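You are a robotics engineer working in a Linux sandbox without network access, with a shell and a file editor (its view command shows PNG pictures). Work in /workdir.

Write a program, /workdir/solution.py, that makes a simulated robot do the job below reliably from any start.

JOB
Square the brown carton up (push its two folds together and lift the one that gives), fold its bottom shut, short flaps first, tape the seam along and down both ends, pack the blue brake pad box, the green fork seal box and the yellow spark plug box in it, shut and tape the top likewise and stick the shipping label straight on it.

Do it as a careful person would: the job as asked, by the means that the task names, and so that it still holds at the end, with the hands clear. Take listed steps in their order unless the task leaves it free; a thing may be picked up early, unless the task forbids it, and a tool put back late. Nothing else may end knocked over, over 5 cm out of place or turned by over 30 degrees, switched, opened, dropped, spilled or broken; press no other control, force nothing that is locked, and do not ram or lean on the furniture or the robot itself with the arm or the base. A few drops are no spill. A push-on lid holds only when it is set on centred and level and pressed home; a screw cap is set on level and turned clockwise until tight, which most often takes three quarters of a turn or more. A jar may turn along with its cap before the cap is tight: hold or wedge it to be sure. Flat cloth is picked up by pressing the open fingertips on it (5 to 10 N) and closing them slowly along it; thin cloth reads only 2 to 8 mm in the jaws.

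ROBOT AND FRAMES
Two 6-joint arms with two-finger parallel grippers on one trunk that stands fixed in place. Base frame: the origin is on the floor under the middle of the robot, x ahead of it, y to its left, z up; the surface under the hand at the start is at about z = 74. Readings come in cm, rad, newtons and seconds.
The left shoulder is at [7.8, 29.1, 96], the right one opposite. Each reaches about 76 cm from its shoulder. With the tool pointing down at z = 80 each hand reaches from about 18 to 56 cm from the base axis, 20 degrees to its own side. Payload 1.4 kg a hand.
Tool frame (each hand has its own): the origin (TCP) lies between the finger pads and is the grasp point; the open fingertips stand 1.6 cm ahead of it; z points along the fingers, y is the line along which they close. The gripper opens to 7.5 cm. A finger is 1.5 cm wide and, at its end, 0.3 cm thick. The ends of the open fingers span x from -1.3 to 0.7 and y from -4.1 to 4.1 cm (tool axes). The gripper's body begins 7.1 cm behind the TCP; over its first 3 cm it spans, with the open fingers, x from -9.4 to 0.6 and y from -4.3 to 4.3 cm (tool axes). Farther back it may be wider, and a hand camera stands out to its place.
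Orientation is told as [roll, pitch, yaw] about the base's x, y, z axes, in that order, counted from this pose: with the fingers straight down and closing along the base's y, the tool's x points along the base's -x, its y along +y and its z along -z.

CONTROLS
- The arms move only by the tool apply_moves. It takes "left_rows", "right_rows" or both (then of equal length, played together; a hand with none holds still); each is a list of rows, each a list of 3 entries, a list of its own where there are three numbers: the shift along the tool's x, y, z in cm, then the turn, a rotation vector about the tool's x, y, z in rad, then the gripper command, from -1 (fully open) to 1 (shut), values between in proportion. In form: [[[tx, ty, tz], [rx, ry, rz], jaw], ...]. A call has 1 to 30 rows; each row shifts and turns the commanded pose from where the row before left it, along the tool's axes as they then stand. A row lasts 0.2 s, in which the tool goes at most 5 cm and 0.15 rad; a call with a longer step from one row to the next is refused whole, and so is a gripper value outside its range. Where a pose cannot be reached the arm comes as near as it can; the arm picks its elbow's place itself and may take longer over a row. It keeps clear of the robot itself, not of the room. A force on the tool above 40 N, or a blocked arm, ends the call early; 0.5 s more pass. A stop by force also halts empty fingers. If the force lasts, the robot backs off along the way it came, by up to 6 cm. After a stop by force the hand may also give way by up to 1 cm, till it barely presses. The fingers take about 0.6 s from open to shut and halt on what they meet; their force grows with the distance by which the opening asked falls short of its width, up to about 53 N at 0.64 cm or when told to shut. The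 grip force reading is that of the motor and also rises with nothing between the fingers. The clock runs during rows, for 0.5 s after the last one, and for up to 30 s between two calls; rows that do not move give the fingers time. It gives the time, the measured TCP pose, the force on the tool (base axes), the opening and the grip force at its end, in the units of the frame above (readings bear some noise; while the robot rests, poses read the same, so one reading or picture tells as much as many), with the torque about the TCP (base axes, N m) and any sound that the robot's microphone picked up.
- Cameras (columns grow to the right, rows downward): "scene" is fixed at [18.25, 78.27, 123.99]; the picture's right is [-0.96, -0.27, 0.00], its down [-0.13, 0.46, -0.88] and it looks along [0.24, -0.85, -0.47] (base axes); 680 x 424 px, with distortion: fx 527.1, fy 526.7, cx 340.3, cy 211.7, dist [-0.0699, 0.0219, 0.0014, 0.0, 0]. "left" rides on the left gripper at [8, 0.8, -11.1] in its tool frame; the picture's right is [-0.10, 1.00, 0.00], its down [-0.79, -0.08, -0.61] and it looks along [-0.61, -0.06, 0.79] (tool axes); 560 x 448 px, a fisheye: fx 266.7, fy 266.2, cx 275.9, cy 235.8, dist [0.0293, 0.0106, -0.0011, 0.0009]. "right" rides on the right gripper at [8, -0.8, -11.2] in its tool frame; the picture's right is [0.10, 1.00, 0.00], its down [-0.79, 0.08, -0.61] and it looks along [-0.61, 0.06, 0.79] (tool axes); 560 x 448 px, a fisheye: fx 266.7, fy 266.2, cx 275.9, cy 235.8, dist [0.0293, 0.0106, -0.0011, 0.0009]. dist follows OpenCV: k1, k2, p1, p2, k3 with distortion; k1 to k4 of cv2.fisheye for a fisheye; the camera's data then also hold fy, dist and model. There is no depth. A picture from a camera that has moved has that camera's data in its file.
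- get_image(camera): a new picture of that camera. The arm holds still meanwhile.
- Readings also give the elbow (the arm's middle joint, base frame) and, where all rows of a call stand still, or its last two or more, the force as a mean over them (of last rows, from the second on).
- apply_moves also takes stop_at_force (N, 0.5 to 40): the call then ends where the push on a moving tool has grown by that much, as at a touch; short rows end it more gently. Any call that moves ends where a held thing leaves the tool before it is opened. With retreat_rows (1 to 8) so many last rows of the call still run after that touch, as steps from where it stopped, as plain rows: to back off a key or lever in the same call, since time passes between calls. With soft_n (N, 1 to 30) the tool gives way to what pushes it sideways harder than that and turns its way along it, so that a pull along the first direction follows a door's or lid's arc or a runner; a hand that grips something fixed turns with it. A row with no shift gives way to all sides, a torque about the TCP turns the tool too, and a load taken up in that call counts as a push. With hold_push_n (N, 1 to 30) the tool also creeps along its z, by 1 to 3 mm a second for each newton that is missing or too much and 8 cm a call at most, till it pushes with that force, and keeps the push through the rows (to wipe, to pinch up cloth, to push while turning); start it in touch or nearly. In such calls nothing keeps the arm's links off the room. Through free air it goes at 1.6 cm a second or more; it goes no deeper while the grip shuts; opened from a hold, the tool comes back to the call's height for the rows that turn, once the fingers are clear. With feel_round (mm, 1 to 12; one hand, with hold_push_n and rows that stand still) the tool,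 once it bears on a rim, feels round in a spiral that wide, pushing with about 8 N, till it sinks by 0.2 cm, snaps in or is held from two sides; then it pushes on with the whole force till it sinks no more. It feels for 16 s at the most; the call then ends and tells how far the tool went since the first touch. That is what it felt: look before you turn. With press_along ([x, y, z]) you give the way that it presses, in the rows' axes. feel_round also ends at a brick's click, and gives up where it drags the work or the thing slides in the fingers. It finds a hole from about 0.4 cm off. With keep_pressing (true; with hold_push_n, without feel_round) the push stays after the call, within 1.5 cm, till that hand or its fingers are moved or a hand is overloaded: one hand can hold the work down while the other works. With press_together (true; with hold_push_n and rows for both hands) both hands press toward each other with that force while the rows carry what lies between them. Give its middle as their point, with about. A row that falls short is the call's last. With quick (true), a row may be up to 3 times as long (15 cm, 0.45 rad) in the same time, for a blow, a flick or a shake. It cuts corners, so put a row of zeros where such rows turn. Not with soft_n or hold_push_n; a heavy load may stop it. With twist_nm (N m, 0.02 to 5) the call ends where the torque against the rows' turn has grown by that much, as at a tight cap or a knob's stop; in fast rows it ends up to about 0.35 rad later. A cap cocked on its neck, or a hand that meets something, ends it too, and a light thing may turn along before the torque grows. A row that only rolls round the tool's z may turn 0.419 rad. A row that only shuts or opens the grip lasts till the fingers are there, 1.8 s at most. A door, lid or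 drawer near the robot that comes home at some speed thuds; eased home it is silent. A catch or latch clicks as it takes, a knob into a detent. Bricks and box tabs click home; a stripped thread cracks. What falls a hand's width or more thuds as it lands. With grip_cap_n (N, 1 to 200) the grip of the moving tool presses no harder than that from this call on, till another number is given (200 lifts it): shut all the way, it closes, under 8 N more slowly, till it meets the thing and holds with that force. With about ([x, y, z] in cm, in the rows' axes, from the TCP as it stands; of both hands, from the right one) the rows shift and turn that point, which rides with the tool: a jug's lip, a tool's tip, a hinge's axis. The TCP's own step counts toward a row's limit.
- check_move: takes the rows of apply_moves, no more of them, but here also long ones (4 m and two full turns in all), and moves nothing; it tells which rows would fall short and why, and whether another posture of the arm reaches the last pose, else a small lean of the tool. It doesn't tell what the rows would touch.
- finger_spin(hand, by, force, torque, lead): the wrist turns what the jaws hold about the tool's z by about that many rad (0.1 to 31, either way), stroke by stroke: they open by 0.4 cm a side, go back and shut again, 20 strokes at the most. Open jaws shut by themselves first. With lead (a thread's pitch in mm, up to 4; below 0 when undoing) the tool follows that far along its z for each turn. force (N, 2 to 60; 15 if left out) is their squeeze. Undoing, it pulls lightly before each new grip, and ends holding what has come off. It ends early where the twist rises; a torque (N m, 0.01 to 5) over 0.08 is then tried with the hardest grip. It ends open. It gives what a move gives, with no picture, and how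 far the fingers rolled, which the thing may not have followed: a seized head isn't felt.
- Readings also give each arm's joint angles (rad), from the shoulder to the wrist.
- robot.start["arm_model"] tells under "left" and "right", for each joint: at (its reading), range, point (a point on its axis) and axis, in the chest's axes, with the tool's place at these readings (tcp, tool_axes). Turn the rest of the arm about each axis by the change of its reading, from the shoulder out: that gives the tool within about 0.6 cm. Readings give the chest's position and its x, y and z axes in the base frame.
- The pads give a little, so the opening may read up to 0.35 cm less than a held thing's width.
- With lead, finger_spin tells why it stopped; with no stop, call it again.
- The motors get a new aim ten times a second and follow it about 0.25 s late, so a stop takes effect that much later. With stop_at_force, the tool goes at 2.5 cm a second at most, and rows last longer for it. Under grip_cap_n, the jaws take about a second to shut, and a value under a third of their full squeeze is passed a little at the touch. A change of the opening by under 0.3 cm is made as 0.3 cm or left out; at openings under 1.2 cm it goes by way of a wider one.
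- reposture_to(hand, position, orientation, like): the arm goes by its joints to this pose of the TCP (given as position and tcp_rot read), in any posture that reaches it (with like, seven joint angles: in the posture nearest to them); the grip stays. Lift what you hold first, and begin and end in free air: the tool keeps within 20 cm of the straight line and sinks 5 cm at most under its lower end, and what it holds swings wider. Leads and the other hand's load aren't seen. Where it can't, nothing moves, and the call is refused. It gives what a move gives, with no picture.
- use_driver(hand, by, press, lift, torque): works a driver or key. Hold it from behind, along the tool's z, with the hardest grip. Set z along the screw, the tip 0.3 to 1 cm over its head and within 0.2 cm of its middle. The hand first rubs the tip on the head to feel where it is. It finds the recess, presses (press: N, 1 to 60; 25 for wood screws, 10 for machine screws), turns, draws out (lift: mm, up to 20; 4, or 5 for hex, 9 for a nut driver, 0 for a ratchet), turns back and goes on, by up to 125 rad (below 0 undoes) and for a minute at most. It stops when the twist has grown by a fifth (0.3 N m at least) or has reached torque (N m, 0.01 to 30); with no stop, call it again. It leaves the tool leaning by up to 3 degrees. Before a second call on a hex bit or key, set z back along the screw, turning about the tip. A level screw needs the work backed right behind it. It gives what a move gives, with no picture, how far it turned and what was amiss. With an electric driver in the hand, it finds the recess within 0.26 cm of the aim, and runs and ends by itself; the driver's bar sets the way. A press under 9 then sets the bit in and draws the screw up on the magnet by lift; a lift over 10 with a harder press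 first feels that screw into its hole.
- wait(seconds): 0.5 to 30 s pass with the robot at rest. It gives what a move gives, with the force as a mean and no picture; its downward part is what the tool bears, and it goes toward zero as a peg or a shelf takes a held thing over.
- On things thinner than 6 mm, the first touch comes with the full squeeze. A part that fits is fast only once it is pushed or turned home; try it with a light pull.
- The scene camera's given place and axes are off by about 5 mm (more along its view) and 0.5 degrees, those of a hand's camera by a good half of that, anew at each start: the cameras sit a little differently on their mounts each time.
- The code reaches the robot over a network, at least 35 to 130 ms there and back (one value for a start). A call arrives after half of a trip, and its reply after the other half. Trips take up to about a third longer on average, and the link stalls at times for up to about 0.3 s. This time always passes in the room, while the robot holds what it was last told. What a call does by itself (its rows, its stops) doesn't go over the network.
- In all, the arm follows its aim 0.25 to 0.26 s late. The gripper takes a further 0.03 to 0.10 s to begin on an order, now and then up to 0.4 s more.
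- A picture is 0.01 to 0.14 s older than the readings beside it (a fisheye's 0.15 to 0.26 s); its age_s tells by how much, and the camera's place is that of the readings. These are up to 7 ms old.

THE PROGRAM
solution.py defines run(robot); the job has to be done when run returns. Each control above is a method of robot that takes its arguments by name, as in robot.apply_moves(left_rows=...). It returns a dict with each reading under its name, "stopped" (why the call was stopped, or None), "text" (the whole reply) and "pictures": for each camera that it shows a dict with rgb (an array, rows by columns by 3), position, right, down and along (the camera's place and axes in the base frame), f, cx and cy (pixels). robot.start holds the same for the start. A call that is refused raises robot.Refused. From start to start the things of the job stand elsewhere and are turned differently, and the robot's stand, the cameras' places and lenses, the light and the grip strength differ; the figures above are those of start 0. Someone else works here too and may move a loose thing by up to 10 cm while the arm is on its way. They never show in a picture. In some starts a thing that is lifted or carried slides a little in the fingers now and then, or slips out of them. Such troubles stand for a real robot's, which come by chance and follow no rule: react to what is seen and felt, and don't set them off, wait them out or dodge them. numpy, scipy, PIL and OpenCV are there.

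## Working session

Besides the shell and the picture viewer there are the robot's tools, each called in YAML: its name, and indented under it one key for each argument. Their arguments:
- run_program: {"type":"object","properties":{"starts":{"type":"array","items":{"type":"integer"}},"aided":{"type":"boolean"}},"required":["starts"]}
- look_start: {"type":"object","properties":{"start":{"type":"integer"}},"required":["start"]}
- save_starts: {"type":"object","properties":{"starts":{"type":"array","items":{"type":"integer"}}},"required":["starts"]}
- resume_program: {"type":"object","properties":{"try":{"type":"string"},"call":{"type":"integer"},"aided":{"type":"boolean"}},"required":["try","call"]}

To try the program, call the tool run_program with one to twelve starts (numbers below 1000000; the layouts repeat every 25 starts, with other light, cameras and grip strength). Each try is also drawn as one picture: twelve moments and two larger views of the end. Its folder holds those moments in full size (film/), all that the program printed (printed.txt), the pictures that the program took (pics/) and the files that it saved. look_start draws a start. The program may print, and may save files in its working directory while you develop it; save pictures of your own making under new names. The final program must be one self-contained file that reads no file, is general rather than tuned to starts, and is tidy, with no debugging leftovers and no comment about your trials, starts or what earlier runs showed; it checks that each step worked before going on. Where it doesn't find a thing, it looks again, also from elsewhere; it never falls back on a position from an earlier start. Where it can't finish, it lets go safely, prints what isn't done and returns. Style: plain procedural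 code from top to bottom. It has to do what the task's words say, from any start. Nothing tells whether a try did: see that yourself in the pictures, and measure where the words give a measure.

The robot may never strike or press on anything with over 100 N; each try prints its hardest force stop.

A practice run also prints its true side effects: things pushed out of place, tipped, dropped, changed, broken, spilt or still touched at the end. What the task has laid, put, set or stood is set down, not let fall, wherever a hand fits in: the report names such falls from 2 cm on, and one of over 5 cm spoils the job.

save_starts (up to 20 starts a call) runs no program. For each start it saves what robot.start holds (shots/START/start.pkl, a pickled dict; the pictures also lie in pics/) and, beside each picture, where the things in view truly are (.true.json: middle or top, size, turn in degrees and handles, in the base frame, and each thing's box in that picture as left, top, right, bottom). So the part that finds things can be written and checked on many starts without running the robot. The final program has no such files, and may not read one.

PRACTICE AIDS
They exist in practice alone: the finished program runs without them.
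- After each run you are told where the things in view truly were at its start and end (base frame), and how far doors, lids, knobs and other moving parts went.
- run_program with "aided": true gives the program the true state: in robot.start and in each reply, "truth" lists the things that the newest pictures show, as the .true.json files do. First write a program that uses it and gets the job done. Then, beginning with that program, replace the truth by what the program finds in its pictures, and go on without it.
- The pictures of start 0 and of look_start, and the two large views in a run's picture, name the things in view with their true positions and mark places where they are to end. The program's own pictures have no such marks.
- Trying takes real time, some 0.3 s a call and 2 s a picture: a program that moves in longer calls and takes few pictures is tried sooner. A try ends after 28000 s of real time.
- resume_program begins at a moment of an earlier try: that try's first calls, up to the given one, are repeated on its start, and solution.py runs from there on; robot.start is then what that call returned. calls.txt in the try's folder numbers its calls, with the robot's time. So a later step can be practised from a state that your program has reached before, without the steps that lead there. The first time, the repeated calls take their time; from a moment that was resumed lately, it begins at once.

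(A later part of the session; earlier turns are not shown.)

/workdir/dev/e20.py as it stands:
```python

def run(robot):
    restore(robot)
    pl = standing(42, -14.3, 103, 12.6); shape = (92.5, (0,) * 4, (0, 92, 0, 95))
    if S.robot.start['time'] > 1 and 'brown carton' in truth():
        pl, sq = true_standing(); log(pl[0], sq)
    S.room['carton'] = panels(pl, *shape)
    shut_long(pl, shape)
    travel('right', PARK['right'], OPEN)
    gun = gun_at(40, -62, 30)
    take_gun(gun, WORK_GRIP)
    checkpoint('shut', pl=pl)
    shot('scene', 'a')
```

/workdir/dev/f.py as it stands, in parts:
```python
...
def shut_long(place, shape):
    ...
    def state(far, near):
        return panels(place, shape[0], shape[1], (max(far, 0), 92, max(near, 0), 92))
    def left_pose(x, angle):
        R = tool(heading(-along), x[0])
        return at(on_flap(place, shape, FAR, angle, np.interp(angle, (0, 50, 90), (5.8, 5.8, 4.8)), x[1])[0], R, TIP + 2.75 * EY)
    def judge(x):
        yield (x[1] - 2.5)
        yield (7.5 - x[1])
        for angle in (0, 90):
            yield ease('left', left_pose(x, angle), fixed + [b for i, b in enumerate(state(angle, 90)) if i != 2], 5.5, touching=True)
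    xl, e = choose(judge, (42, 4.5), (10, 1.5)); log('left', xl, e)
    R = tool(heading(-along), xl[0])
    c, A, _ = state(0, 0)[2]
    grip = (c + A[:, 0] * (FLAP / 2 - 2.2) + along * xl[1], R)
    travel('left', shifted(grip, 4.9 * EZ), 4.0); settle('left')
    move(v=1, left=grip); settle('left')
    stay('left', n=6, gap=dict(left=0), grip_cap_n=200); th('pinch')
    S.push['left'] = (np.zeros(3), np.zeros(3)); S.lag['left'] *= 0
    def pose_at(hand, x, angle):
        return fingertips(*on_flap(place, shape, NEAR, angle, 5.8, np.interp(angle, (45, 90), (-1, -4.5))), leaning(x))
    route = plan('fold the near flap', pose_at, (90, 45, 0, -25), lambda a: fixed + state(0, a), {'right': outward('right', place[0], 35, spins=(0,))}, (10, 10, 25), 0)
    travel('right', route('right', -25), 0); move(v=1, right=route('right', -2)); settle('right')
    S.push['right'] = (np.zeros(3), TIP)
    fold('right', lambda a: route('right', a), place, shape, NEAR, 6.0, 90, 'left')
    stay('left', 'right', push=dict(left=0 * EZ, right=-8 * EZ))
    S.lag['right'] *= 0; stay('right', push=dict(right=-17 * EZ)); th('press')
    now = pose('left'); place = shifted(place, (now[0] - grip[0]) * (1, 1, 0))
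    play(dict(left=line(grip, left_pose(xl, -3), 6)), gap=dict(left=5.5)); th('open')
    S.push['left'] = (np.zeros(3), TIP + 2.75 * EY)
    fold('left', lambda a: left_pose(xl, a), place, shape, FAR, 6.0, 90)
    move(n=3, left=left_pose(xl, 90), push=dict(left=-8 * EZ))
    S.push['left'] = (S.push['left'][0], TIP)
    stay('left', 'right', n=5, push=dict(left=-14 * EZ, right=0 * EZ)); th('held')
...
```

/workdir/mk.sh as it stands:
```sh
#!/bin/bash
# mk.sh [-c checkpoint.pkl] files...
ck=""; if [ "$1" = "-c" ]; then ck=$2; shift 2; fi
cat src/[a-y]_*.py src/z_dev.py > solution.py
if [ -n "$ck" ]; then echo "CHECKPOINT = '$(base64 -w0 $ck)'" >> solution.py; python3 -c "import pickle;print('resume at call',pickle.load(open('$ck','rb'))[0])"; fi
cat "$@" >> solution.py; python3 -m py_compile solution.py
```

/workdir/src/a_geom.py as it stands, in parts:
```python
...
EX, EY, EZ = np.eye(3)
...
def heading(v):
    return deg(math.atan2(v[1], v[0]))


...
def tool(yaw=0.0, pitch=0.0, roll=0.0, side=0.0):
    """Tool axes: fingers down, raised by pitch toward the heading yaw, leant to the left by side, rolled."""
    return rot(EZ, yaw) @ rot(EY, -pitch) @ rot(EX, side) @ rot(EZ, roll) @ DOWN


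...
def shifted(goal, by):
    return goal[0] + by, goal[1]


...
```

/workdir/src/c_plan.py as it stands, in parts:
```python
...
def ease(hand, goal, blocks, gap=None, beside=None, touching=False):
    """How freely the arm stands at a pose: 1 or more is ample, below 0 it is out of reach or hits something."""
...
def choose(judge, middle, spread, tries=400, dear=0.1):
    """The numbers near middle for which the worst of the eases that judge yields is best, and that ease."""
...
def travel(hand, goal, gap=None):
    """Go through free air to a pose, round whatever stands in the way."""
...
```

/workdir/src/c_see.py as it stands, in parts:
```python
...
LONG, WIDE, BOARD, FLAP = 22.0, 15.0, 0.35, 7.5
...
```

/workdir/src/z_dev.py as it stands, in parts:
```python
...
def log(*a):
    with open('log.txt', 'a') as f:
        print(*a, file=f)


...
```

```bash
cd /workdir; cat src/a_geom.py src/b_arm.py
```

```text
import functools
import itertools
import math
import re

import cv2
import numpy as np
from scipy.spatial.distance import cdist
from scipy.spatial.transform import Rotation

HANDS = ("left", "right")
EX, EY, EZ = np.eye(3)
DOWN = np.diag([-1.0, 1.0, -1.0])
rad, deg, norm = math.radians, math.degrees, np.linalg.norm


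class Trouble(Exception):
    """A step cannot be done."""


# ---------------------------------------------------------------- geometry
# Lengths are in cm, angles in degrees (joints: radians). A pose is (point, axes);
# a block is (middle, axes, half sizes).

def vec(*a):
    return np.array(a, float)


def unit(v):
    return np.asarray(v, float) / norm(v, axis=-1, keepdims=True)


def sin(degrees):
    return math.sin(rad(degrees))


def cos(degrees):
    return math.cos(rad(degrees))


def turn(w):
    """Rotation by a rotation vector in degrees."""
    return cv2.Rodrigues(np.radians(np.asarray(w, float)))[0]


def rot(axis, degrees):
    return turn(unit(axis) * degrees)


def turn_of(R):
    return np.degrees(Rotation.from_matrix(R).as_rotvec())


def heading(v):
    return deg(math.atan2(v[1], v[0]))


def wrap(angle, period=360.0):
    return (angle + period / 2) % period - period / 2


def tool(yaw=0.0, pitch=0.0, roll=0.0, side=0.0):
    """Tool axes: fingers down, raised by pitch toward the heading yaw, leant to the left by side, rolled."""
    return rot(EZ, yaw) @ rot(EY, -pitch) @ rot(EX, side) @ rot(EZ, roll) @ DOWN


def at(place, R, point):
    """The pose that puts a point, given in the tool's axes, at a place."""
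    return np.asarray(place, float) - R @ np.asarray(point, float), R


def between(a, b, t):
    return a[0] + (b[0] - a[0]) * t, a[1] @ turn(turn_of(a[1].T @ b[1]) * t)


def line(a, b, n):
    return [between(a, b, i / n) for i in range(1, n + 1)]


def steps(a, b, cm, degrees):
    return max(1, math.ceil(max(norm(b[0] - a[0]) / cm, norm(turn_of(a[1].T @ b[1])) / degrees)))


def depth(origin, dirs, blocks):
    """Distance along each ray to the nearest block (inf where there is none)."""
    best = np.full(len(dirs), np.inf)
    for c, A, s in blocks:
        o, d = (origin - c) @ A, dirs @ A + 1e-12
        t0, t1 = (-s - o) / d, (s - o) / d
        near, far = np.minimum(t0, t1).max(1), np.maximum(t0, t1).min(1)
        best = np.where((near < far) & (near > 0), np.minimum(best, near), best)
    return best


def clearance(points, blocks):
    """Distance from each point to the nearest block (below 0: inside)."""
    c, A, s = (np.array(part) for part in zip(*blocks))
    d = np.abs((points - c[:, None]) @ A) - s[:, None]
    return (np.sqrt((np.maximum(d, 0) ** 2).sum(2)) + np.minimum(d.max(2), 0)).min(0)


def within(frame, *point):
    return frame[0] + frame[1] @ vec(*point)


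def shifted(goal, by):
    return goal[0] + by, goal[1]


def block(x, y, z):
    """The upright block between these bounds."""
    bounds = np.array([x, y, z], float)
    return bounds.mean(1), np.eye(3), (bounds[:, 1] - bounds[:, 0]) / 2


# ---------------------------------------------------------------- the arms

LIMITS = np.array([[-2.583, 3.019], [-1.536, 2.059], [0.035, 3.054], [-1.536, 1.536], [0.035, 3.107], [-2.059, 2.059]])
UPPER, FORE, CRANK = 26.4, math.hypot(24.5, 6.0), math.atan2(6.0, 24.5)
STIFFNESS = vec(80, 80, 80, 10, 10, 10)                     # of the motors, N m per rad
FLEX = np.radians([0.05, 0.045, 0.08, 0.32, 0.6, 0.5])      # behind the motors, rad per N m
BACKLASH = np.radians([0.16, 0.08, 0.04, 0.03, 0.08, 0.09])
SAG = np.radians([0, -0.1, -0.2, 0, 0, 0])
TIP = vec(-0.2, 0, 1.6)
OPEN = 7.5


class S:
    """What the program keeps between its steps."""
    robot = last = None
    cal = {}    # per camera: errors of the arm's base (6), its joints (6) and the camera's mount (6)
    cmd = {}    # pose last commanded, as the motors count it
    aim = {}    # true pose last wanted
    lag = {}    # side of each joint's friction band, -1 to 1
    trim = {}   # joint offsets that make up for what is left of the sag
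    push = {}   # force that the hand is to exert, and where (tool axes)
    load = {}   # weight that the hand carries, and where (tool axes)
    gap = {}    # opening last asked for
    held = {}   # points of what the hand carries (tool axes)
    room = {}   # blocks of each thing to keep clear of
    white = {}  # tint of the bench in each camera


def side_of(hand):
    return 1 if hand == "left" else -1


def fk(hand, q):
    """Tool pose as the motors count it, and the six joints' points and axes."""
    s = side_of(hand)
    p, R, points, axes = vec(6, 30 * s, 96), np.eye(3), [], []
    for axis, angle, link in zip((-s * EZ, EY, EY, EY, s * EX, s * EZ), np.degrees(q) - (0, 0, 90, 90, 90, 0),
                                 ((2, 0, 0), (0, 0, UPPER), (24.5, 0, 6), (0, 0, -7.4), (0, 0, 0), (-4.4, 0, -16.63))):
        points.append(p)
        axes.append(R @ axis)
        R = R @ turn(axis * angle)
        p = p + R @ link
    return p, R @ DOWN, np.array(points), np.array(axes)


def ik(hand, p, R):
    """Joint angles for a pose as the motors count it, and their margin to the limits (below 0: out of reach)."""
    s = side_of(hand)
    w = p - R @ vec(4.4, 0, 16.63) - vec(6, 30 * s, 96)
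    yaw = math.atan2(w[1], w[0])
    M = rot(EZ, -deg(yaw)) @ R @ DOWN
    pitch, side, roll = math.atan2(M[0, 2], M[2, 2]), -math.asin(np.clip(M[1, 2], -1, 1)), math.atan2(M[1, 0], M[1, 1])
    r, h = math.hypot(w[0], w[1]) - 2 + 7.4 * math.sin(pitch), w[2] + 7.4 * math.cos(pitch)
    d = math.hypot(r, h)
    bend = math.acos(np.clip((d * d - UPPER**2 - FORE**2) / (2 * UPPER * FORE), -1, 1))
    lift = math.atan2(r, h) - math.atan2(FORE * math.sin(bend), UPPER + FORE * math.cos(bend))
    q = vec(-s * yaw, lift, bend + CRANK, pitch - lift - bend - CRANK + math.pi, math.pi / 2 + s * side, s * roll)
    return q, min(np.min(q - LIMITS[:, 0]), np.min(LIMITS[:, 1] - q), (UPPER + FORE - d) / 10)


def torques(hand, q, force, point):
    """Joint torques (N m) of a force at a point of the tool."""
    p, R, points, axes = fk(hand, q)
    return (np.cross(p + R @ point - points, force) * axes).sum(1) / 100


def weight(hand, q):
    """Joint torques (N m) of the arm's own weight."""
    p, R, points, axes = fk(hand, q)
    masses = [(1.47, points[1:3].mean(0), 2), (0.98, points[2:4].mean(0), 3), (0.47, points[3], 3),
              (0.4, points[4], 4), (0.8, p + R @ vec(-3, 0, -9), 6)]
    return sum((np.cross(c - points, -0.0981 * m * EZ) * axes).sum(1) * (np.arange(6) < n) for m, c, n in masses)


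def friction(q):
    """How far each joint trails its aim; it grows with the weight that the joint bears."""
    fore, hand = math.sin(q[1] + q[2] - CRANK), math.sin(q[1] + q[2] + q[3] - math.pi)
    return np.radians([0.38, 0.3 + 0.11 * abs(6.2 * math.sin(q[1]) + 5.2 * fore - 1.1 * hand), 0.8, 0.6 + 0.5 * abs(hand), 0.75, 0.65])


def effort(hand, q, push=None):
    """Joint torques that the hand's push and its load call for."""
    force, point = S.push[hand] if push is None else push
    return torques(hand, q, force, point) + torques(hand, q, S.load[hand][0] * EZ, S.load[hand][1])


def bent(hand, q):
    """Motor angles plus the give of the parts behind the motors."""
    return q + FLEX * (weight(hand, q) - effort(hand, q)) - BACKLASH * S.lag[hand]


def calibrated(hand, q, cal):
    """True tool pose for joint angles q."""
    p, R = fk(hand, q + np.radians(cal[6:12]))[:2]
    base, tilt = vec(6, 30 * side_of(hand), 96), turn(cal[3:6])
    return base + cal[:3] + tilt @ (p - base), tilt @ R


def solve(hand, goal):
    """Joint angles for a true tool pose, and their margin to the limits."""
    cal = S.cal[hand]
    base, tilt = vec(6, 30 * side_of(hand), 96), turn(cal[3:6])
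    q, margin = ik(hand, base + tilt.T @ (goal[0] - cal[:3] - base), tilt.T @ goal[1])
    q = q - np.radians(cal[6:12])
    return q, min(margin, np.min(q - LIMITS[:, 0]), np.min(LIMITS[:, 1] - q))


def reading(hand, reply=None):
    reply = reply or S.last
    return np.array(reply[hand + "_position"], float), Rotation.from_euler("xyz", reply[hand + "_tcp_rot"]).as_matrix() @ DOWN


def joints(hand):
    return bent(hand, ik(hand, *reading(hand))[0])


def pose(hand):
    return calibrated(hand, joints(hand), S.cal[hand])


def where(hand, point=TIP):
    p, R = pose(hand)
    return p + R @ point


def opening(hand):
    return S.last[hand + "_finger_gap"]


def hand_parts(goal, gap):
    """The hand as convex sets of points: two fingers, the body, the wrist and the camera."""
    def cuts(*rows):
        return np.array([(x, y, z) for z, xs, ys in rows for x in xs for y in ys], float)
    g, w = gap / 2, 5.9 - 0.15 * gap
    finger = cuts((1.6, (-1.0, 0.6), (g, g + 0.3)), (-1, (-2.6, 0.7), (g, g + 0.75)), (-6.6, (-8.0, 0.7), (g, g + 2.6)))
    parts = [finger, finger * (1, -1, 1), cuts((-7.1, (-9.4, 0.6), (-w, w)), (-10.1, (-9.4, 0.6), (-w, w))),
             cuts((-10, (-7.4, -1.4), (-3, 3)), (-19.5, (-7.4, -1.4), (-3, 3))),
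             cuts((-9.8, (7.3, 10.5), (-2.3, 2.3)), (-13.5, (-1.4, 10.5), (-2.3, 2.3)))]
    return [goal[0] + part @ goal[1].T for part in parts]


def arm_parts(hand):
    """Upper arm, forearm and wrist link as convex sets of points."""
    points = fk(hand, joints(hand) + np.radians(S.cal[hand][6:12]))[2] + S.cal[hand][:3]
    ball = 4.6 * np.vstack([np.eye(3), -np.eye(3), unit(np.array(np.meshgrid(*[(-1, 1)] * 3)).reshape(3, -1).T)])
    return [np.vstack([points[i] + ball, points[i + 1] + ball]) for i in (1, 2, 3)]


# ---------------------------------------------------------------- moving

def resync(hand):
    """Take the measured pose as the commanded one, as the robot does when it is blocked."""
    S.lag[hand], S.trim[hand], S.push[hand] = np.zeros(6), np.zeros(6), (np.zeros(3), TIP)
    S.cmd[hand], S.aim[hand] = reading(hand), pose(hand)


def begin(robot):
    S.robot, S.last = robot, robot.start
    S.cal["scene"] = np.zeros(18)
    for hand in HANDS:
        S.cal[hand] = np.r_[0, 0, 0, 0, -1.0, np.zeros(13)]
        S.load[hand], S.held[hand], S.gap[hand] = (0.0, TIP), np.zeros((0, 3)), min(OPEN, opening(hand))
        resync(hand)


def commands(hand, path, push):
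    """Commanded poses for a path of true ones: each joint is aimed past its friction, sag and load."""
    before, (f0, point) = solve(hand, S.aim[hand])[0], S.push[hand]
    f1 = f0 if push is None else np.asarray(push, float)
    solved = [solve(hand, goal) for goal in path]
    if min(margin for _, margin in solved) < 0.005:
        log("REACH", hand, min(zip(solved, path), key=lambda s: s[0][1]))
        raise Trouble(f"a place is out of the {hand} hand's reach")
    out = []
    for i, (q, _) in enumerate(solved):
        S.push[hand] = (f0 + (f1 - f0) * (i + 1) / len(path), point)
        S.lag[hand] = np.clip(S.lag[hand] + (q - before) / rad(0.25), -1, 1)
        S.trim[hand] = S.trim[hand] * np.exp(-np.abs(q - before) / rad(8))
        before = q
        c = 2 * q - bent(hand, q) + S.lag[hand] * friction(q) + SAG + S.trim[hand] + effort(hand, q) / STIFFNESS
        c = np.clip(c, LIMITS[:, 0] + 0.01, LIMITS[:, 1] - 0.01)
        c[2] = max(c[2], CRANK + 0.12)
        out.append(fk(hand, c)[:2])
    S.aim[hand] = path[-1]
    return out


def play(paths, push=None, gap=None, **options):
    """Run a path of true poses for one hand or both, going over to the given pushes and openings. False if stopped."""
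    push, gap = push or {}, gap or {}
    n = max(len(path) for path in paths.values())
    aims = {h: (path + [path[-1]] * n)[:n] for h, path in paths.items()}
    gaps = {h: np.linspace(S.gap[h], gap.get(h, S.gap[h]), n + 1)[1:] for h in paths}
    track = {h: [(S.cmd[h], S.aim[h])] for h in paths}
    cmds = {h: commands(h, aims[h], push.get(h)) for h in paths}
    S.gap.update(gap)
    rows = {h: [] for h in paths}
    for i in range(n):
        k = max(steps(S.cmd[h], cmds[h][i], 4.85, 8.3) for h in paths)
        for h in paths:
            for q, Q in line(S.cmd[h], cmds[h][i], k):
                p, R = S.cmd[h]
                t, w = (R.T @ (q - p)).round(2), np.radians(turn_of(R.T @ Q)).round(3)
                t, w = t * (norm(t) > 0.045), w * (norm(w) > 0.0025)
                rows[h].append([t.tolist(), w.tolist(), float(1 - 2 * gaps[h][i] / OPEN)])
                S.cmd[h] = (p + R @ t, R @ turn(np.degrees(w)))
                track[h].append((S.cmd[h], aims[h][i]))
    for k in range(0, len(rows[h]), 30):
        S.last = S.robot.apply_moves(**{h + "_rows": r[k:k + 30] for h, r in rows.items()}, **options)
        log_reply()
        if S.last["stopped"]:
            found = re.search(r"row (\d+)", S.last["stopped"])
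            end = k + (int(found.group(1)) if found else 30)
            for h in paths:
                if "measured one" in S.last["stopped"]:
                    resync(h)
                else:
                    S.cmd[h], S.aim[h] = min(track[h][k:end + 1], key=lambda t: norm(t[0][0] - reading(h)[0]))
            return False
    return True


def move(v=4.0, n=1, push=None, gap=None, options=None, **goals):
    """Go in a straight line, at v cm a row and in at least n rows."""
    n = max(n, *(steps(S.aim[h], goal, v, min(6.5, 2 + 2 * v)) for h, goal in goals.items()))
    return play({h: line(S.aim[h], goal, n) for h, goal in goals.items()}, push, gap, **(options or {}))


def swing(gap=None, **goals):
    """Go through free air by the joints."""
    ends = {h: (solve(h, S.aim[h])[0], solve(h, goal)[0]) for h, goal in goals.items()}
    n = max(int(np.abs(b - a).max() / 0.085) + 2 for a, b in ends.values())
    return play({h: [calibrated(h, a + (b - a) * i / n, S.cal[h]) for i in range(1, n)] + [goals[h]] * 2
                 for h, (a, b) in ends.items()}, gap=gap)


def stay(*hands, n=3, push=None, gap=None, **options):
    return play({h: [S.aim[h]] * n for h in hands}, push, gap, **options)


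def settle(*hands, tol=0.15, rounds=3):
    """Trim away what the hands have fallen short of their aims."""
    for _ in range(rounds):
        todo = [h for h in hands if norm(pose(h)[0] - S.aim[h][0]) > tol or norm(turn_of(pose(h)[1].T @ S.aim[h][1])) > 6 * tol]
        if not todo:
            return
        for h in todo:
            short = solve(h, S.aim[h])[0] - joints(h)
            off = np.abs(short) > np.radians([0.12, 0.12, 0.15, 0.25, 0.25, 0.5])
            S.trim[h] = np.where(off & (S.lag[h] * np.sign(short) > 0.9), S.trim[h] + 0.8 * short, S.trim[h])
            S.lag[h] = np.where(off, np.sign(short), S.lag[h])
        stay(*todo, n=2)
```

```bash
cd /workdir; cat src/c_plan.py src/e_carton.py src/z_dev.py; grep -n "def panels" -A32 src/c_see.py
```

```text
# ---------------------------------------------------------------- planning

ROBOT = [block((-15, 13), (-40, 40), (60, 89)), block((-8, 5), (-5, 5), (89, 170))]


def filled(parts, step):
    """Points all through convex sets of points."""
    points = np.vstack([np.linspace(a, b, int(norm(b - a) / 0.7) + 2) for part in parts for i, a in enumerate(part) for b in part[:i]])
    return points[np.unique(np.round(points / step), axis=0, return_index=True)[1]]


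@functools.lru_cache(None)
def skin(gap):
    """Points all over the hand, in the tool's axes."""
    parts = hand_parts((np.zeros(3), np.eye(3)), gap)
    return np.vstack([filled(parts[:2], 1.3), filled(parts[2:], 2.0), *parts])


def figure(hand, goal, gap=None):
    """Points of the hand, its load and the arm; the thickness at each; the room wanted round each; the margin to the joints' limits."""
    q, margin = solve(hand, goal)
    knees = fk(hand, q)[2]
    own = np.vstack([skin(round(S.gap[hand] if gap is None else gap, 1)), S.held[hand]])
    arm = np.vstack([np.linspace(knees[i], knees[i + 1], n) for i, n in ((1, 7), (2, 7), (3, 3))])
    wanted = np.r_[np.clip((1.6 - own[:, 2]) / 7, 0.25, 1.5), np.full(len(arm), 2.0)]
    wanted[len(own) - len(S.held[hand]):len(own)] = 1.0
    return np.vstack([goal[0] + own @ goal[1].T, arm]), np.r_[np.zeros(len(own)), np.full(len(arm), 4.0)], wanted, margin


def other(hand):
    return HANDS[hand == "left"]


def surroundings(*but):
    return ROBOT + [b for name, blocks in S.room.items() if name not in but for b in blocks]


def ease(hand, goal, blocks, gap=None, beside=None, touching=False):
    """How freely the arm stands at a pose: 1 or more is ample, below 0 it is out of reach or hits something."""
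    points, thick, wanted, margin = figure(hand, goal, gap)
    if margin < 0.03:
        return (margin - 0.03) * 10 - 1
    keep = wanted > 0.25 if touching else wanted > 0
    points, thick, wanted = points[keep], thick[keep], wanted[keep]
    near = [b for b in blocks if norm(b[0] - goal[0]) < norm(b[2]) + 45]
    free = min(((clearance(points, near) - thick) / wanted).min(), (margin - 0.03) / 0.22)
    if beside is not None:
        gaps = cdist(points[::2], beside[0][::2]) - thick[::2, None] - beside[1][::2]
        free = min(free, gaps.min() / 2.5)
    return free


def choose(judge, middle, spread, tries=400, dear=0.1):
    """The numbers near middle for which the worst of the eases that judge yields is best, and that ease."""
    middle, spread, rng = np.array(middle, float), np.array(spread, float), np.random.default_rng(0)
    best, worth, worst = middle, -np.inf, None
    for k in range(tries):
        noise = spread * rng.normal(size=middle.shape) * (k > 0)
        x = middle + noise if k < tries / 3 else best + noise * 0.08 ** (k / tries) * (rng.random(middle.shape) < 0.6)
        cost, low = dear * np.mean(((x - middle) / spread) ** 2), 1.0
        for value in judge(x) if low - cost > worth else ():
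            low = min(low, value)
            if low - cost <= worth:
                break
        if low - cost > worth:
            best, worth, worst = x, low - cost, low
    return best, worst


def plan(what, pose_at, keys, blocks_at, seeds, spread, gap=None, least=-0.2):
    """Plan how one hand or both go through pose_at(hand, numbers, t), with numbers chosen at the keys of t, the first key first.
    The search begins at each hand's seeds. Gives route(hand, t)."""
    hands, spread, blocks_at = list(seeds), np.array(spread, float), functools.lru_cache(None)(blocks_at)
    idle = figure(other(hands[0]), S.aim[other(hands[0])]) if len(hands) == 1 else None

    def judge(xs, t, who=hands):
        goals = [pose_at(h, x, t) for h, x in zip(who, xs)]
        for i, hand in enumerate(who):
            yield ease(hand, goals[i], blocks_at(t), gap, figure(who[0], goals[0], gap) if i else idle, touching=True)

    pools = [[choose(lambda x: judge([x], keys[0], [h]), seed, spread, 200)[0] for seed in seeds[h]] for h in hands]
    best = (-np.inf,)
    for first in sorted(itertools.product(*pools), key=lambda xs: -min(1, *judge(xs, keys[0])))[:4]:
        found, low = {}, 1.0
        for t in keys:
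            near = min(found, key=lambda k: abs(k - t), default=t)
            start = found.get(near, np.array(first))
            found[t], value = choose(lambda xs: itertools.chain(judge(xs, t), judge((xs + start) / 2, (t + near) / 2)), start, spread / 2, 300)
            low = min(low, value)
        best = max(best, (low, found), key=lambda b: b[0])
        if low > 0.7:
            break
    low, found = best
    log("plan", what, round(float(low), 2), *[f"{t:.0f}:{found[t].round().astype(int).tolist()}" for t in sorted(found)])
    if low < least:
        raise Trouble(f"there is no room to {what}")
    ts = sorted(found)
    return lambda hand, t: pose_at(hand, vec(*(np.interp(t, ts, c) for c in np.array([found[k][hands.index(hand)] for k in ts]).T)), t)


def leaning(x):
    """Tool axes from a tilt about x, a tilt about y and a heading."""
    return turn((x[0], x[1], 0)) @ tool(x[2])


def outward(hand, place, pitch, *more, spins=(0, 90, -90)):
    """Seeds for leaning that point a hand away from its shoulder."""
    yaw = heading(place - (6, 30 * side_of(hand), 0))
    return [vec(pitch * sin(yaw), -pitch * cos(yaw), yaw + spin, *more) for spin in spins]


def travel(hand, goal, gap=None):
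    """Go through free air to a pose, round whatever stands in the way."""
    blocks, beside = surroundings(), figure(other(hand), S.aim[other(hand)])
    gaps = {S.gap[hand], S.gap[hand] if gap is None else gap}
    q0, q1 = solve(hand, S.aim[hand])[0], solve(hand, goal)[0]
    free = lambda q: min(ease(hand, calibrated(hand, q, S.cal[hand]), blocks, g, beside) for g in gaps)
    e0, e1 = free(q0), free(q1)

    def clear(a, b):
        n = int(np.abs(b - a).max() / 0.06) + 2
        for t in sorted(np.arange(1, n) / n, key=lambda t: (t * 7.3) % 1):
            q = a + (b - a) * t
            if free(q) < min(1.2, e0 - 0.05 + 3 * np.abs(q - q0).max(), e1 - 0.05 + 3 * np.abs(q - q1).max()):
                return False
        return True

    rng, trees = np.random.default_rng(0), ([[q0]], [[q1]])
    way = [q0, q1] if clear(q0, q1) else None
    for k in range(1500 * (way is None)):
        mine, theirs = trees[k % 2], trees[1 - k % 2]
        branch = mine[rng.integers(len(mine))]
        q = branch[-1] + rng.normal(size=6) * vec(0.2, 0.3, 0.25, 0.3, 0.3, 0.5) * rng.uniform(0.3, 1.6)
        if np.all((q > LIMITS[:, 0] + 0.1) & (q < LIMITS[:, 1] - 0.1)) and q[2] > CRANK + 0.3 and free(q) > 1.2 and clear(branch[-1], q):
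            mine.append(branch + [q])
            near = min(theirs, key=lambda b: norm(b[-1] - q))
            if clear(q, near[-1]):
                way = (mine[-1] + near[::-1])[::1 - 2 * (k % 2)]
                break
    if way is None:
        raise Trouble(f"the {hand} hand finds no free way")
    i = 1
    while i < len(way) - 1:
        i += 1 if not clear(way[i - 1], way[i + 1]) else 0 * len(way.pop(i))
    path = [calibrated(hand, q, S.cal[hand]) for a, b in zip(way, way[1:])
            for q in np.linspace(a, b, int(np.abs(b - a).max() / 0.075) + 3)[1:]]
    return play({hand: path + [goal]}, gap=None if gap is None else {hand: gap})


def foremost(normal, R, gap=0.0):
    """The point of the fingertips that first meets a face (tool axes)."""
    corners = TIP + np.array([(x, y * (gap / 2 + 0.3), 0) for x in (-0.8, 0.8) for y in (-1, 1)])
    heights = corners @ R.T @ normal
    weights = np.exp((heights.min() - heights) / 0.15)
    return weights @ corners / weights.sum()


def fingertips(place, normal, R, gap=0.0):
    """The pose in which the fingertips touch a face at a place."""
    return at(place, R, foremost(normal, R, gap))


# ---------------------------------------------------------------- handling the carton

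def standing(x, y, yaw, height):
    """The carton's pose with its x up, its length along the heading yaw and its middle this far over the bench."""
    along = vec(cos(yaw), sin(yaw), 0)
    return vec(x, y, TABLE + height), np.column_stack([EZ, along, np.cross(EZ, along)])


def tip_over(start, end, shape, force=8.0):
    """Clamp the carton's end walls between the hands and take it from one pose to another, a quarter turn about its length.
    It is clamped over its middle as it is to stand, so that its own weight turns it the same way as the hands do."""
    up = end[1].T @ EZ
    pivot = up * (3.3 if abs(up[0]) > 0.5 else 5.0)

    def lifted(t):
        place = between(start, end, t)
        low = min(c[2] - np.abs(A[2]) @ s for c, A, s in panels(place, *shape))
        return shifted(place, EZ * (TABLE + 1.0 - low))

    places = [start] + [lifted(t) for t in np.linspace(0, 1, 21)] + [end]
    share = np.r_[0, np.linspace(0, 1, 21), 1]

    def normal(hand, k):
        return places[k][1][:, 1] * side_of(hand) * np.sign(start[1][1, 1])

    def pose_at(hand, x, k, off=0.0):
        s, n = side_of(hand), normal(hand, k)
        R = tool(heading(s * n) - 90, x[0] + (x[1] - x[0]) * share[k], x[2], -s * x[3])
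        return fingertips(within(places[k], *pivot) + n * (LONG / 2 + BOARD + off), n, R, OPEN)

    routes, fixed = {}, surroundings("carton")
    for hand in HANDS:
        def judge(x):
            yield (x[0] - x[1]) / 60
            for k, off in ((-1, 3), (0, 3), (-1, 0), (0, 0), (11, 0), (5, 0), (17, 0)):
                yield ease(hand, pose_at(hand, x, k, off), fixed + panels(places[k], *shape), OPEN, touching=True)
        routes[hand] = functools.partial(pose_at, hand, choose(judge, (70, -10, 0, 25), (15, 20, 15, 10))[0])
    squeeze = lambda k, f: {h: -f * normal(h, k) + 0.5 * EZ * (k not in (0, -1)) for h in HANDS}
    for hand in HANDS:
        travel(hand, routes[hand](0, 3), OPEN)
        S.push[hand] = (np.zeros(3), foremost(normal(hand, 0), S.aim[hand][1], OPEN))
    move(v=1, **{h: routes[h](0, 0.6) for h in HANDS})
    settle(*HANDS)
    move(v=0.3, n=4, **{h: routes[h](0) for h in HANDS}, push=squeeze(0, force)); th('clamp')
    play({h: line(routes[h](0), routes[h](1), 2) + [routes[h](k) for k in range(2, 12)] for h in HANDS}, squeeze(11, force)); th('half')
    play({h: [routes[h](k) for k in range(12, 22)] for h in HANDS}, squeeze(-2, force)); th('turned')
    move(v=0.3, **{h: routes[h](-1) for h in HANDS}, push=squeeze(-1, force)); th('down')
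    move(n=4, **{h: routes[h](-1, 0.4) for h in HANDS}, push=squeeze(-1, 0))
    move(v=1, **{h: routes[h](-1, 3) for h in HANDS}); th('free')
    S.room["carton"] = panels(end, *shape)


def fold_pair(place, shape, flaps, limit, seconds, force):
    """Fold two facing upper flaps at once, one with each hand, hold them there to crease them, and let go."""
    square, lower, upper = shape

    def blocks(angle):
        return panels(place, square, lower, [angle if k in flaps.values() else a for k, a in enumerate(upper)])

    def face(hand, angle, aside=0.0):
        c, A, _ = blocks(angle)[3 * flaps[hand] + 2]
        return c + A @ vec(6.2 - FLAP / 2, aside, -BOARD / 2), -A[:, 2]

    def pose_at(hand, x, angle):
        return fingertips(*face(hand, angle, np.clip(x[3], -4.5, 4.5) * np.clip((angle - 45) / 45, 0, 1)), leaning(x))

    fixed = surroundings("carton")
    route = plan("fold the flaps", pose_at, (limit, 0.7 * limit, 0.35 * limit, -18), lambda a: fixed + blocks(max(a, 0)),
                 {h: outward(h, place[0], 25, 0) for h in HANDS}, (20, 20, 35, 2), 0)
    for hand in HANDS:
        travel(hand, route(hand, -18), 0)
        S.push[hand] = (np.zeros(3), TIP)
    settle(*HANDS); th('ready')
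    stops = np.linspace(-18, limit, 4)
    for a, b in zip(stops, stops[1:]):
        play({h: [route(h, t) for t in np.linspace(a, b, 11)[1:]] for h in HANDS},
             {h: -force * min(1, b / 70) * face(h, b)[1] for h in HANDS}); th('a%d' % b)
    S.last = S.robot.wait(seconds=seconds); th('held')
    play({h: [route(h, t) for t in np.linspace(limit, limit - 100, 16)[1:]] for h in HANDS}, {h: np.zeros(3) for h in HANDS}); th('free')


# ---- development helpers
import pickle, base64
np.set_printoptions(precision=2, suppress=True, linewidth=190)


def log(*a):
    with open('log.txt', 'a') as f:
        print(*a, file=f)


class Counter:
    def __init__(s, robot, n=0):
        s.r, s.n, s.start, s.Refused = robot, n, robot.start, robot.Refused
    def __getattr__(s, k):
        f = getattr(s.r, k)
        def g(*a, **kw):
            s.n += 1
            return f(*a, **kw)
        return g


def log_reply():
    t = [l for l in S.last['text'].split('\n') if not re.match(r'(left_|right_|time|chest|truth|left joints allow|right joints allow)', l) and l.strip()]
    t = [l for l in t if not l.startswith('stops so far')]
    if t or S.last['stopped']:
        log('   !!', getattr(S.robot, 'n', ''), S.last['stopped'] or '', ' | '.join(t)[:420])


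def truth(reply=None):
    return {t["name"].replace('brown carton ', ''): t for t in (reply or S.last).get("truth", [])}


def th(tag, hands=HANDS, point=TIP):
    T = truth()
    c = T.get('brown carton') or dict(centre=0, yaw=0, tilt=0)
    ab = lambda k: ''.join(w[0] for w in k.split())[:2]
    log(f'{tag:7s}#{getattr(S.robot, "n", "")}', c['centre'], c['yaw'], c['tilt'], ' '.join(f"{ab(k)}={t['now']:.0f}" for k, t in sorted(T.items(), key=lambda k: k[0].split()[::-1]) if 'now' in t and abs(t['now']) > 0.6 and k not in ('back wall',) and not (k == 'right wall' and 'left wall' in T)),
        *[f"{h[0].upper()}{where(h, point).round(1)} e{(where(h, point) - S.aim[h][0] - S.aim[h][1] @ point).round(1)} F{np.round(S.last[h + '_contact_force']).astype(int)} g{opening(h):.1f}" for h in hands])
    return (T.get('left wall') or T.get('right wall') or {}).get('now')


def checkpoint(name, **extra):
    st = {k: v for k, v in vars(S).items() if not k.startswith('__') and k not in ('robot', 'last')}
    pickle.dump((S.robot.n, st, extra), open(f'ck_{name}.pkl', 'wb'))
    log('checkpoint', name, 'call', S.robot.n)


def restore(robot):
    n, st, extra = pickle.loads(base64.b64decode(CHECKPOINT))
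    for k, v in st.items():
        setattr(S, k, v)
    S.robot, S.last = Counter(robot, n), robot.start
    return extra


def shot(name, tag):
    cam = look(name)
    pickle.dump({k: v for k, v in cam.items() if k not in ('tint',)} | {'free': cam['free'].astype(np.uint8), 'hand': {h: pose(h) for h in HANDS}, 'white': S.white.get(name), 'truth': truth()}, open(f'p_{tag}.pkl', 'wb'))
    cv2.imwrite(f'p_{tag}.png', cam['rgb'][:, :, ::-1])
    return cam
201:def panels(place, square, bottom=(0, 0, 0, 0), top=(0, 0, 0, 0)):
202-    """Blocks of the front, left, back and right wall, each followed by its bottom and its top flap.
203-    The carton's x runs from its bottom to its top, its y along the front wall, its z toward the back wall."""
204-    lean = WIDE * vec(0, -cos(square), sin(square))
205-    a, b = (LONG * EY - lean) / 2, (-LONG * EY - lean) / 2
206-    ring, out = [b, a, a + lean, b + lean, b], []
207-    for i in range(4):
208-        along = unit(ring[i + 1] - ring[i])
209-        inward = vec(0, -along[2], along[1])
210-        middle = (ring[i] + ring[i + 1] - BOARD * inward) / 2
211-        half, hinge = (WIDE / 2, 4.7) if i % 2 else (LONG / 2, 5.1)
212-        out.append((middle, np.column_stack([EX, along, inward]), vec(hinge, half, BOARD / 2)))
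213-        for end, angle in ((-1, bottom[i]), (1, top[i])):
214-            u, n = end * EX * cos(angle) + inward * sin(angle), end * inward * cos(angle) - EX * sin(angle)
215-            out.append((middle + end * hinge * EX + u * FLAP / 2, np.column_stack([u, along, n]), vec(FLAP / 2, half - 0.3, BOARD / 2)))
216-    return [(place[0] + place[1] @ c, place[1] @ A, s) for c, A, s in out]
217-
218-
219-def lying(x, y, yaw, square):
220-    """The carton's pose when it lies on its front wall, whose middle is at x, y."""
221-    R = rot(EZ, yaw)
222-    return vec(x, y, TABLE + BOARD) + R @ vec(0, -cos(square), sin(square)) * WIDE / 2, R
```

```bash
cd /workdir; python3 - <<'E'
s=open('dev/f.py').read()
old=s[s.index("    def judge(x):\n        yield (x[1] - 2.5)"):s.index("    travel('left', shifted(grip, 4.9 * EZ), 4.0)")]
new='''    c, A, _ = state(0, 0)[2]
    def grip_pose(x, up=0.0):
        return c + A[:, 0] * (FLAP / 2 - 2.2 + up) + along * x[1], tool(heading(-along), x[0])
    def judge(x):
        yield (x[1] - 2.5)
        yield (7.5 - x[1])
        for up in (4.4, 0):
            yield ease('left', grip_pose(x, up), fixed + [b for i, b in enumerate(state(0, 0)) if i != 2], 4.0, touching=True)
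        for angle in (0, 90):
            yield ease('left', left_pose(x, angle), fixed + [b for i, b in enumerate(state(angle, 90)) if i != 2], 5.5, touching=True)
    xl, e = choose(judge, (42, 4.5), (10, 1.5)); log('left', xl, e)
    grip = grip_pose(xl)
'''
s=s.replace(old,new).replace("travel('left', shifted(grip, 4.9 * EZ), 4.0)","travel('left', grip_pose(xl, 4.4), 4.0)")
open('dev/f.py','w').write(s)
E
./mk.sh -c ck_short4.pkl dev/f.py dev/g.py dev/e20.py; cat dry.py | head -80; time python3 dry.py 1; cut -c1-220 /tmp/dry/log.txt | head -60
```

```text
resume at call 200
"""dry.py [start]: run solution.py on an ideal kinematic stand-in, to catch typos and reach errors"""
import sys, pickle, json, runpy, os, base64, numpy as np, traceback
from scipy.spatial.transform import Rotation
os.makedirs('/tmp/dry', exist_ok=True)
G = {}
exec(compile(open('/workdir/solution.py').read(), '/workdir/solution.py', 'exec'), G)
class Robot:
    class Refused(Exception): pass
    def __init__(s, k):
        s.start = pickle.load(open(f'/workdir/shots/{k % 25}/start.pkl', 'rb'))
        T = {}
        for c in ('scene', 'left', 'right'):
            for t in json.load(open(f'/workdir/shots/{k % 25}/pics/000_{c}.true.json'))['things']: T[t['name']] = t
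        s.start['truth'] = list(T.values())
        s.r = {k: v for k, v in s.start.items() if k != 'pictures'}
        s.P = {h: G['reading'](h, s.r) for h in ('left', 'right')}
        s.P0 = dict(s.P)
        if 'CHECKPOINT' in G:
            s.P = dict(pickle.loads(base64.b64decode(G['CHECKPOINT']))[1]['cmd'])
            for h in s.P: s.put(h); s.start.update(s.r)
        s.n = 0
    def put(s, h):
        p, R = s.P[h]
        s.r[h + '_position'], s.r[h + '_tcp_rot'] = p, Rotation.from_matrix(R @ G['DOWN']).as_euler('xyz')
    def apply_moves(s, left_rows=None, right_rows=None, **k):
        s.n += 1
        for h, rows in (('left', left_rows), ('right', right_rows)):
            if rows is None: continue
            assert 1 <= len(rows) <= 30
            p, R = s.P[h]
            for t, w, j in rows:
                assert np.linalg.norm(t) <= 5 and np.linalg.norm(w) <= 0.15 and -1 <= j <= 1, (t, w, j)
                p, R = p + R @ np.array(t), R @ Rotation.from_rotvec(w).as_matrix()
            s.P[h] = p, R; s.put(h)
            s.r[h + '_finger_gap'] = (1 - j) * 3.75
        s.r['time'] += 0.5 + 0.2 * len(left_rows or right_rows)
        s.r['text'] = ''
        return dict(s.r)
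    def wait(s, seconds): return dict(s.r)
    def get_image(s, camera):
        return dict(pictures={camera: s.start['pictures'][camera]})
def fake_calibrate():
    G['swing'](**G['PARK']); T = G['truth'](); c = T.get('brown carton') or T['left top flap']
    return np.array([*c['centre'][:2], 0.0]) - (0 if 'size' in c else np.array([8.5, 3.5, 0]))
G['calibrate'] = fake_calibrate
_pose = G['pose']
G['pose'] = lambda h: G['S'].aim.get(h) or _pose(h)
os.chdir('/tmp/dry')
for k in (sys.argv[1:] or ['0']):
    if os.path.exists('log.txt'): os.remove('log.txt')
    r = Robot(int(k)); G['S'].aim.clear()
    try:
        G['run'](r); print(k, 'dry ok', r.n, 'calls', round(r.r['time']), 's')
    except Exception as e:
        tb = traceback.extract_tb(e.__traceback__)
        print(k, 'FAIL', repr(e), [(t.lineno, t.line[:130]) for t in (tb[1:3] + tb[-1:])])
        os.system('grep -A3 REACH log.txt | cut -c1-250')
1 dry ok 33 calls 53 s
left [50.53  4.75] 1.0
pinch  #203 [48.0, -12.0, 74.2] -90.0 0 lw=2 L[48.8 -9.6 96.1] e[0. 0. 0.] F[ 0 -1  0] g0.0 R[ 27.6 -44.3  98.5] e[-0.  0.  0.] F[0 0 0] g7.5
plan fold the near flap 1.0 -25:[[14, -32, 24]] 0:[[14, -32, 24]] 45:[[14, -32, 24]] 90:[[14, -32, 24]]
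      angle -9 r 5.4 aimed 0 force 6.0 [0. 0. 0.]
a13    #206 [48.0, -12.0, 74.2] -90.0 0 lw=2 L[48.8 -9.6 96.1] e[0. 0. 0.] F[ 0 -1  0] g0.0 R[ 35.1 -16.6  96.9] e[-0.  0.  0.] F[0 0 0] g0.0
      angle 7 r 5.3 aimed 13 force 6.0 [0. 0. 0.]
a20    #207 [48.0, -12.0, 74.2] -90.0 0 lw=2 L[48.8 -9.6 96.1] e[0. 0. 0.] F[ 0 -1  0] g0.0 R[ 35.8 -16.4  96.8] e[-0.  0. -0.] F[0 0 0] g0.0
      angle 15 r 5.2 aimed 20 force 6.5 [0. 0. 0.]
a27    #208 [48.0, -12.0, 74.2] -90.0 0 lw=2 L[48.8 -9.6 96.1] e[0. 0. 0.] F[ 0 -1  0] g0.0 R[ 36.5 -16.3  96.5] e[-0.  0. -0.] F[0 0 0] g0.0
      angle 24 r 5.1 aimed 28 force 7.0 [0. 0. 0.]
a36    #209 [48.0, -12.0, 74.2] -90.0 0 lw=2 L[48.8 -9.6 96.1] e[0. 0. 0.] F[ 0 -1  0] g0.0 R[ 37.3 -16.1  96. ] e[-0.  0.  0.] F[0 0 0] g0.0
      angle 34 r 5.1 aimed 37 force 7.4 [0. 0. 0.]
a46    #210 [48.0, -12.0, 74.2] -90.0 0 lw=2 L[48.8 -9.6 96.1] e[0. 0. 0.] F[ 0 -1  0] g0.0 R[ 38.3 -16.   95.5] e[-0.  0. -0.] F[0 0 0] g0.0
      angle 45 r 5.3 aimed 47 force 7.7 [0. 0. 0.]
a58    #211 [48.0, -12.0, 74.2] -90.0 0 lw=2 L[48.8 -9.6 96.1] e[0. 0. 0.] F[ 0 -1  0] g0.0 R[ 39.8 -16.5  95.1] e[-0.  0.  0.] F[0 0 0] g0.0
      angle 57 r 6.1 aimed 58 force 7.8 [0. 0. 0.]
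a70    #212 [48.0, -12.0, 74.2] -90.0 0 lw=2 L[48.8 -9.6 96.1] e[0. 0. 0.] F[ 0 -1  0] g0.0 R[ 40.9 -17.1  94.2] e[-0.  0. -0.] F[0 0 0] g0.0
      angle 68 r 6.5 aimed 70 force 7.9 [0. 0. 0.]
a80    #213 [48.0, -12.0, 74.2] -90.0 0 lw=2 L[48.8 -9.6 96.1] e[0. 0. 0.] F[ 0 -1  0] g0.0 R[ 41.4 -17.8  93.3] e[-0.  0.  0.] F[0 0 0] g0.0
      angle 76 r 6.5 aimed 81 force 8.1 [0. 0. 0.]
a89    #214 [48.0, -12.0, 74.2] -90.0 0 lw=2 L[48.8 -9.6 96.1] e[0. 0. 0.] F[ 0 -1  0] g0.0 R[ 41.7 -18.5  92.4] e[-0.  0.  0.] F[0 0 0] g0.0
      angle 84 r 6.5 aimed 89 force 8.5 [0. 0. 0.]
press  #216 [48.0, -12.0, 74.2] -90.0 0 lw=2 L[48.8 -9.6 96.1] e[0. 0. 0.] F[ 0 -1  0] g0.0 R[ 41.7 -18.5  92.4] e[-0.  0.  0.] F[0 0 0] g0.0
open   #217 [48.0, -12.0, 74.2] -90.0 0 lw=2 L[46.3 -8.8 97.5] e[ 0. -0.  0.] F[ 0 -1  0] g5.5 R[ 41.7 -18.5  92.4] e[-0.  0.  0.] F[0 0 0] g0.0
      angle -3 r 5.8 aimed 0 force 6.0 [0. 0. 0.]
a13    #218 [48.0, -12.0, 74.2] -90.0 0 lw=2 L[44.7 -9.1 97.4] e[ 0. -0.  0.] F[ 0 -1  0] g5.5 R[ 41.7 -18.5  92.4] e[-0.  0.  0.] F[0 0 0] g0.0
      angle 13 r 5.8 aimed 13 force 6.0 [0. 0. 0.]
a25    #219 [48.0, -12.0, 74.2] -90.0 0 lw=2 L[43.5 -9.4 97. ] e[0. 0. 0.] F[ 0 -1  0] g5.5 R[ 41.7 -18.5  92.4] e[-0.  0.  0.] F[0 0 0] g0.0
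      angle 26 r 5.8 aimed 26 force 6.0 [0. 0. 0.]
a38    #220 [48.0, -12.0, 74.2] -90.0 0 lw=2 L[42.4 -9.7 96.3] e[0. 0. 0.] F[ 0 -1  0] g5.5 R[ 41.7 -18.5  92.4] e[-0.  0.  0.] F[0 0 0] g0.0
      angle 38 r 5.8 aimed 39 force 6.0 [0. 0. 0.]
a51    #221 [48.0, -12.0, 74.2] -90.0 0 lw=2 L[41.5 -9.9 95.4] e[0. 0. 0.] F[ 0 -1  0] g5.5 R[ 41.7 -18.5  92.4] e[-0.  0.  0.] F[0 0 0] g0.0
      angle 51 r 5.8 aimed 51 force 6.1 [0. 0. 0.]
a63    #222 [48.0, -12.0, 74.2] -90.0 0 lw=2 L[ 41.1 -10.   94.3] e[0. 0. 0.] F[ 0 -1  0] g5.5 R[ 41.7 -18.5  92.4] e[-0.  0.  0.] F[0 0 0] g0.0
      angle 63 r 5.5 aimed 64 force 6.1 [0. 0. 0.]
a75    #223 [48.0, -12.0, 74.2] -90.0 0 lw=2 L[ 41.  -10.   93.1] e[0. 0. 0.] F[ 0 -1  0] g5.5 R[ 41.7 -18.5  92.4] e[-0.  0.  0.] F[0 0 0] g0.0
      angle 74 r 5.2 aimed 76 force 6.2 [0. 0. 0.]
a87    #224 [48.0, -12.0, 74.2] -90.0 0 lw=2 L[ 41.1 -10.   92.1] e[0. 0. 0.] F[ 0 -1  0] g5.5 R[ 41.7 -18.5  92.4] e[-0.  0.  0.] F[0 0 0] g0.0
      angle 85 r 4.9 aimed 87 force 6.3 [0. 0. 0.]
held   #226 [48.0, -12.0, 74.2] -90.0 0 lw=2 L[ 41.1 -10.   91.9] e[0. 0. 0.] F[ 0 -1  0] g5.5 R[ 41.7 -18.5  92.4] e[-0.  0.  0.] F[0 0 0] g0.0
off    #227 [48.0, -12.0, 74.2] -90.0 0 lw=2 L[ 41.1 -10.   91.9] e[0. 0. 0.] F[ 0 -1  0] g5.5 R[ 41.7 -18.5  97.4] e[-0.  0.  0.] F[0 0 0] g0.0
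gun    #233 [48.0, -12.0, 74.2] -90.0 0 lw=2 R[ 40.3 -61.8  79.3] e[ 0.  0. -0.] F[0 0 0] g0.0
checkpoint shut call 233
real	0m0.772s
user	0m0.902s
sys	0m0.057s
```

resume_program:
  try: "049_start1"
  call: 200
  aided: true

```text
start 1: the program crashed; ended at 524 s after 30 calls; force stops 0; side effects: pc carton is still touched; pc carton back bottom is still touched; pc carton front bottom is still touched; pc carton does not stay where it was left; picture: runs/054_start1/film.png
truly, at the start (base frame, cm): brown carton middle [48.0, -12.0, 74.2], turned -90.0 degrees; blue brake pad box middle [46.6, 25.2, 75.8], turned -9.0 degrees; brown carton inside top [43.5, -12.0, 81.8], turned -90.0 degrees; green fork seal box middle [43.9, 10.5, 75.7], turned -10.0 degrees; yellow spark plug box middle [45.8, 17.7, 75.7], turned -8.0 degrees; shipping label middle [59.9, 13.0, 81.5], turned -90.0 degrees; brown carton left bottom flap middle [39.5, -8.5, 74.8], turned to 0.0 degrees (shut 90.0, open 0.0); brown carton front bottom flap middle [39.1, -12.0, 74.2], turned to 0.0 degrees (shut 90.0, open 0.0); brown carton left wall middle [48.0, -8.5, 74.8], turned to 2.0 degrees (shut 90.0, open 0.0); brown carton back bottom flap middle [39.1, -27.0, 75.1], turned to 0.0 degrees (shut 90.0, open 0.0); brown carton right bottom flap middle [39.5, -30.5, 74.4], turned to -0.0 degrees (shut 90.0, open 0.0); brown carton back wall middle [48.0, -27.0, 75.1], turned to 178.0 degrees (shut 90.0, open 0.0); brown carton left top flap middle [56.5, -8.5, 74.8], turned to 0.0 degrees (shut 90.0, open 0.0); brown carton front top flap middle [56.9, -12.0, 74.2], turned to 0.0 degrees (shut 90.0, open 0.0); brown carton right wall middle [48.0, -30.5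, 74.4], turned to 2.0 degrees (shut 90.0, open 0.0); brown carton back top flap middle [56.9, -27.0, 75.1], turned to 0.0 degrees (shut 90.0, open 0.0)
truly, at the end (base frame, cm): brown carton middle [39.6, -15.5, 86.5], turned -72.0 degrees; blue brake pad box middle [46.6, 25.2, 75.8], turned -9.0 degrees; brown carton inside top [46.8, -13.1, 91.0], turned -72.0 degrees; green fork seal box middle [43.9, 10.5, 75.7], turned -10.0 degrees; yellow spark plug box middle [45.8, 17.7, 75.7], turned -8.0 degrees; shipping label middle [59.9, 13.0, 81.5], turned -90.0 degrees; brown carton front bottom flap middle [40.8, -15.2, 95.1], turned to 20.7 degrees (shut 90.0, open 0.0); brown carton back bottom flap middle [53.6, -10.5, 95.6], turned to 5.2 degrees (shut 90.0, open 0.0); brown carton left bottom flap middle [44.6, -5.9, 91.2], turned to 90.9 degrees (shut 90.0, open 0.0); brown carton right bottom flap middle [49.0, -20.0, 90.9], turned to 95.2 degrees (shut 90.0, open 0.0); brown carton back wall middle [54.1, -10.3, 86.7], turned to 88.4 degrees (shut 90.0, open 0.0); brown carton right wall middle [50.3, -23.5, 86.5], turned to 91.6 degrees (shut 90.0, open 0.0); brown carton left wall middle [43.4, -2.3, 86.6], turned to 91.6 degrees (shut 90.0, open 0.0); brown carton front top flap middle [38.7, -15.7, 77.7], turned to -16.4 degrees (shut 90.0, open 0.0); brown carton right top flap middle [50.4, -23.4, 78.0], turned to -0.0 degrees (shut 90.0, open 0.0); brown carton back top flap middle [54.1, -10.2, 77.8], turned to 1.6 degrees (shut 90.0, open 0.0)
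truly, parts that move: brown carton left bottom flap turns from 90 (shut) to 0 (open) degrees: 0 at the start, 0 to 95 on the way, 90.9 at the end; brown carton front bottom flap turns from 90 (shut) to 0 (open) degrees: 0 at the start, 0 to 20.7 on the way, 20.7 at the end; brown carton left wall turns from 90 (shut) to 0 (open) degrees: 2 at the start, 2 to 91.6 on the way, 91.6 at the end; brown carton back bottom flap turns from 90 (shut) to 0 (open) degrees: 0 at the start, -1.2 to 5.2 on the way, 5.2 at the end; brown carton right bottom flap turns from 90 (shut) to 0 (open) degrees: -0 at the start, -0 to 95.3 on the way, 95.2 at the end; brown carton back wall turns from 90 (shut) to 0 (open) degrees: 178 at the start, 88.4 to 178 on the way, 88.4 at the end; brown carton left top flap turns from 90 (shut) to 0 (open) degrees: 0 at the start, 0 to 1.1 on the way, 1.1 at the end; brown carton front top flap turns from 90 (shut) to 0 (open) degrees: 0 at the start, -16.4 to 0 on the way, -16.4 at the end
Traceback (most recent call last):
  File "solution.py", line 1214, in run
    shut_long(pl, shape)
    ~~~~~~~~~^^^^^^^^^^^
  File "solution.py", line 1153, in shut_long
    fold('right', lambda a: route('right', a), place, shape, NEAR, 6.0, 90, 'left')
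    ~~~~^^^^^^^^^^^^^^^^^^^^^^^^^^^^^^^^^^^^^^^^^^^^^^^^^^^^^^^^^^^^^^^^^^^^^^^^^^^
  File "solution.py", line 1121, in fold
    raise Trouble("a flap does not fold")
<run_path>.Trouble: a flap does not fold
```

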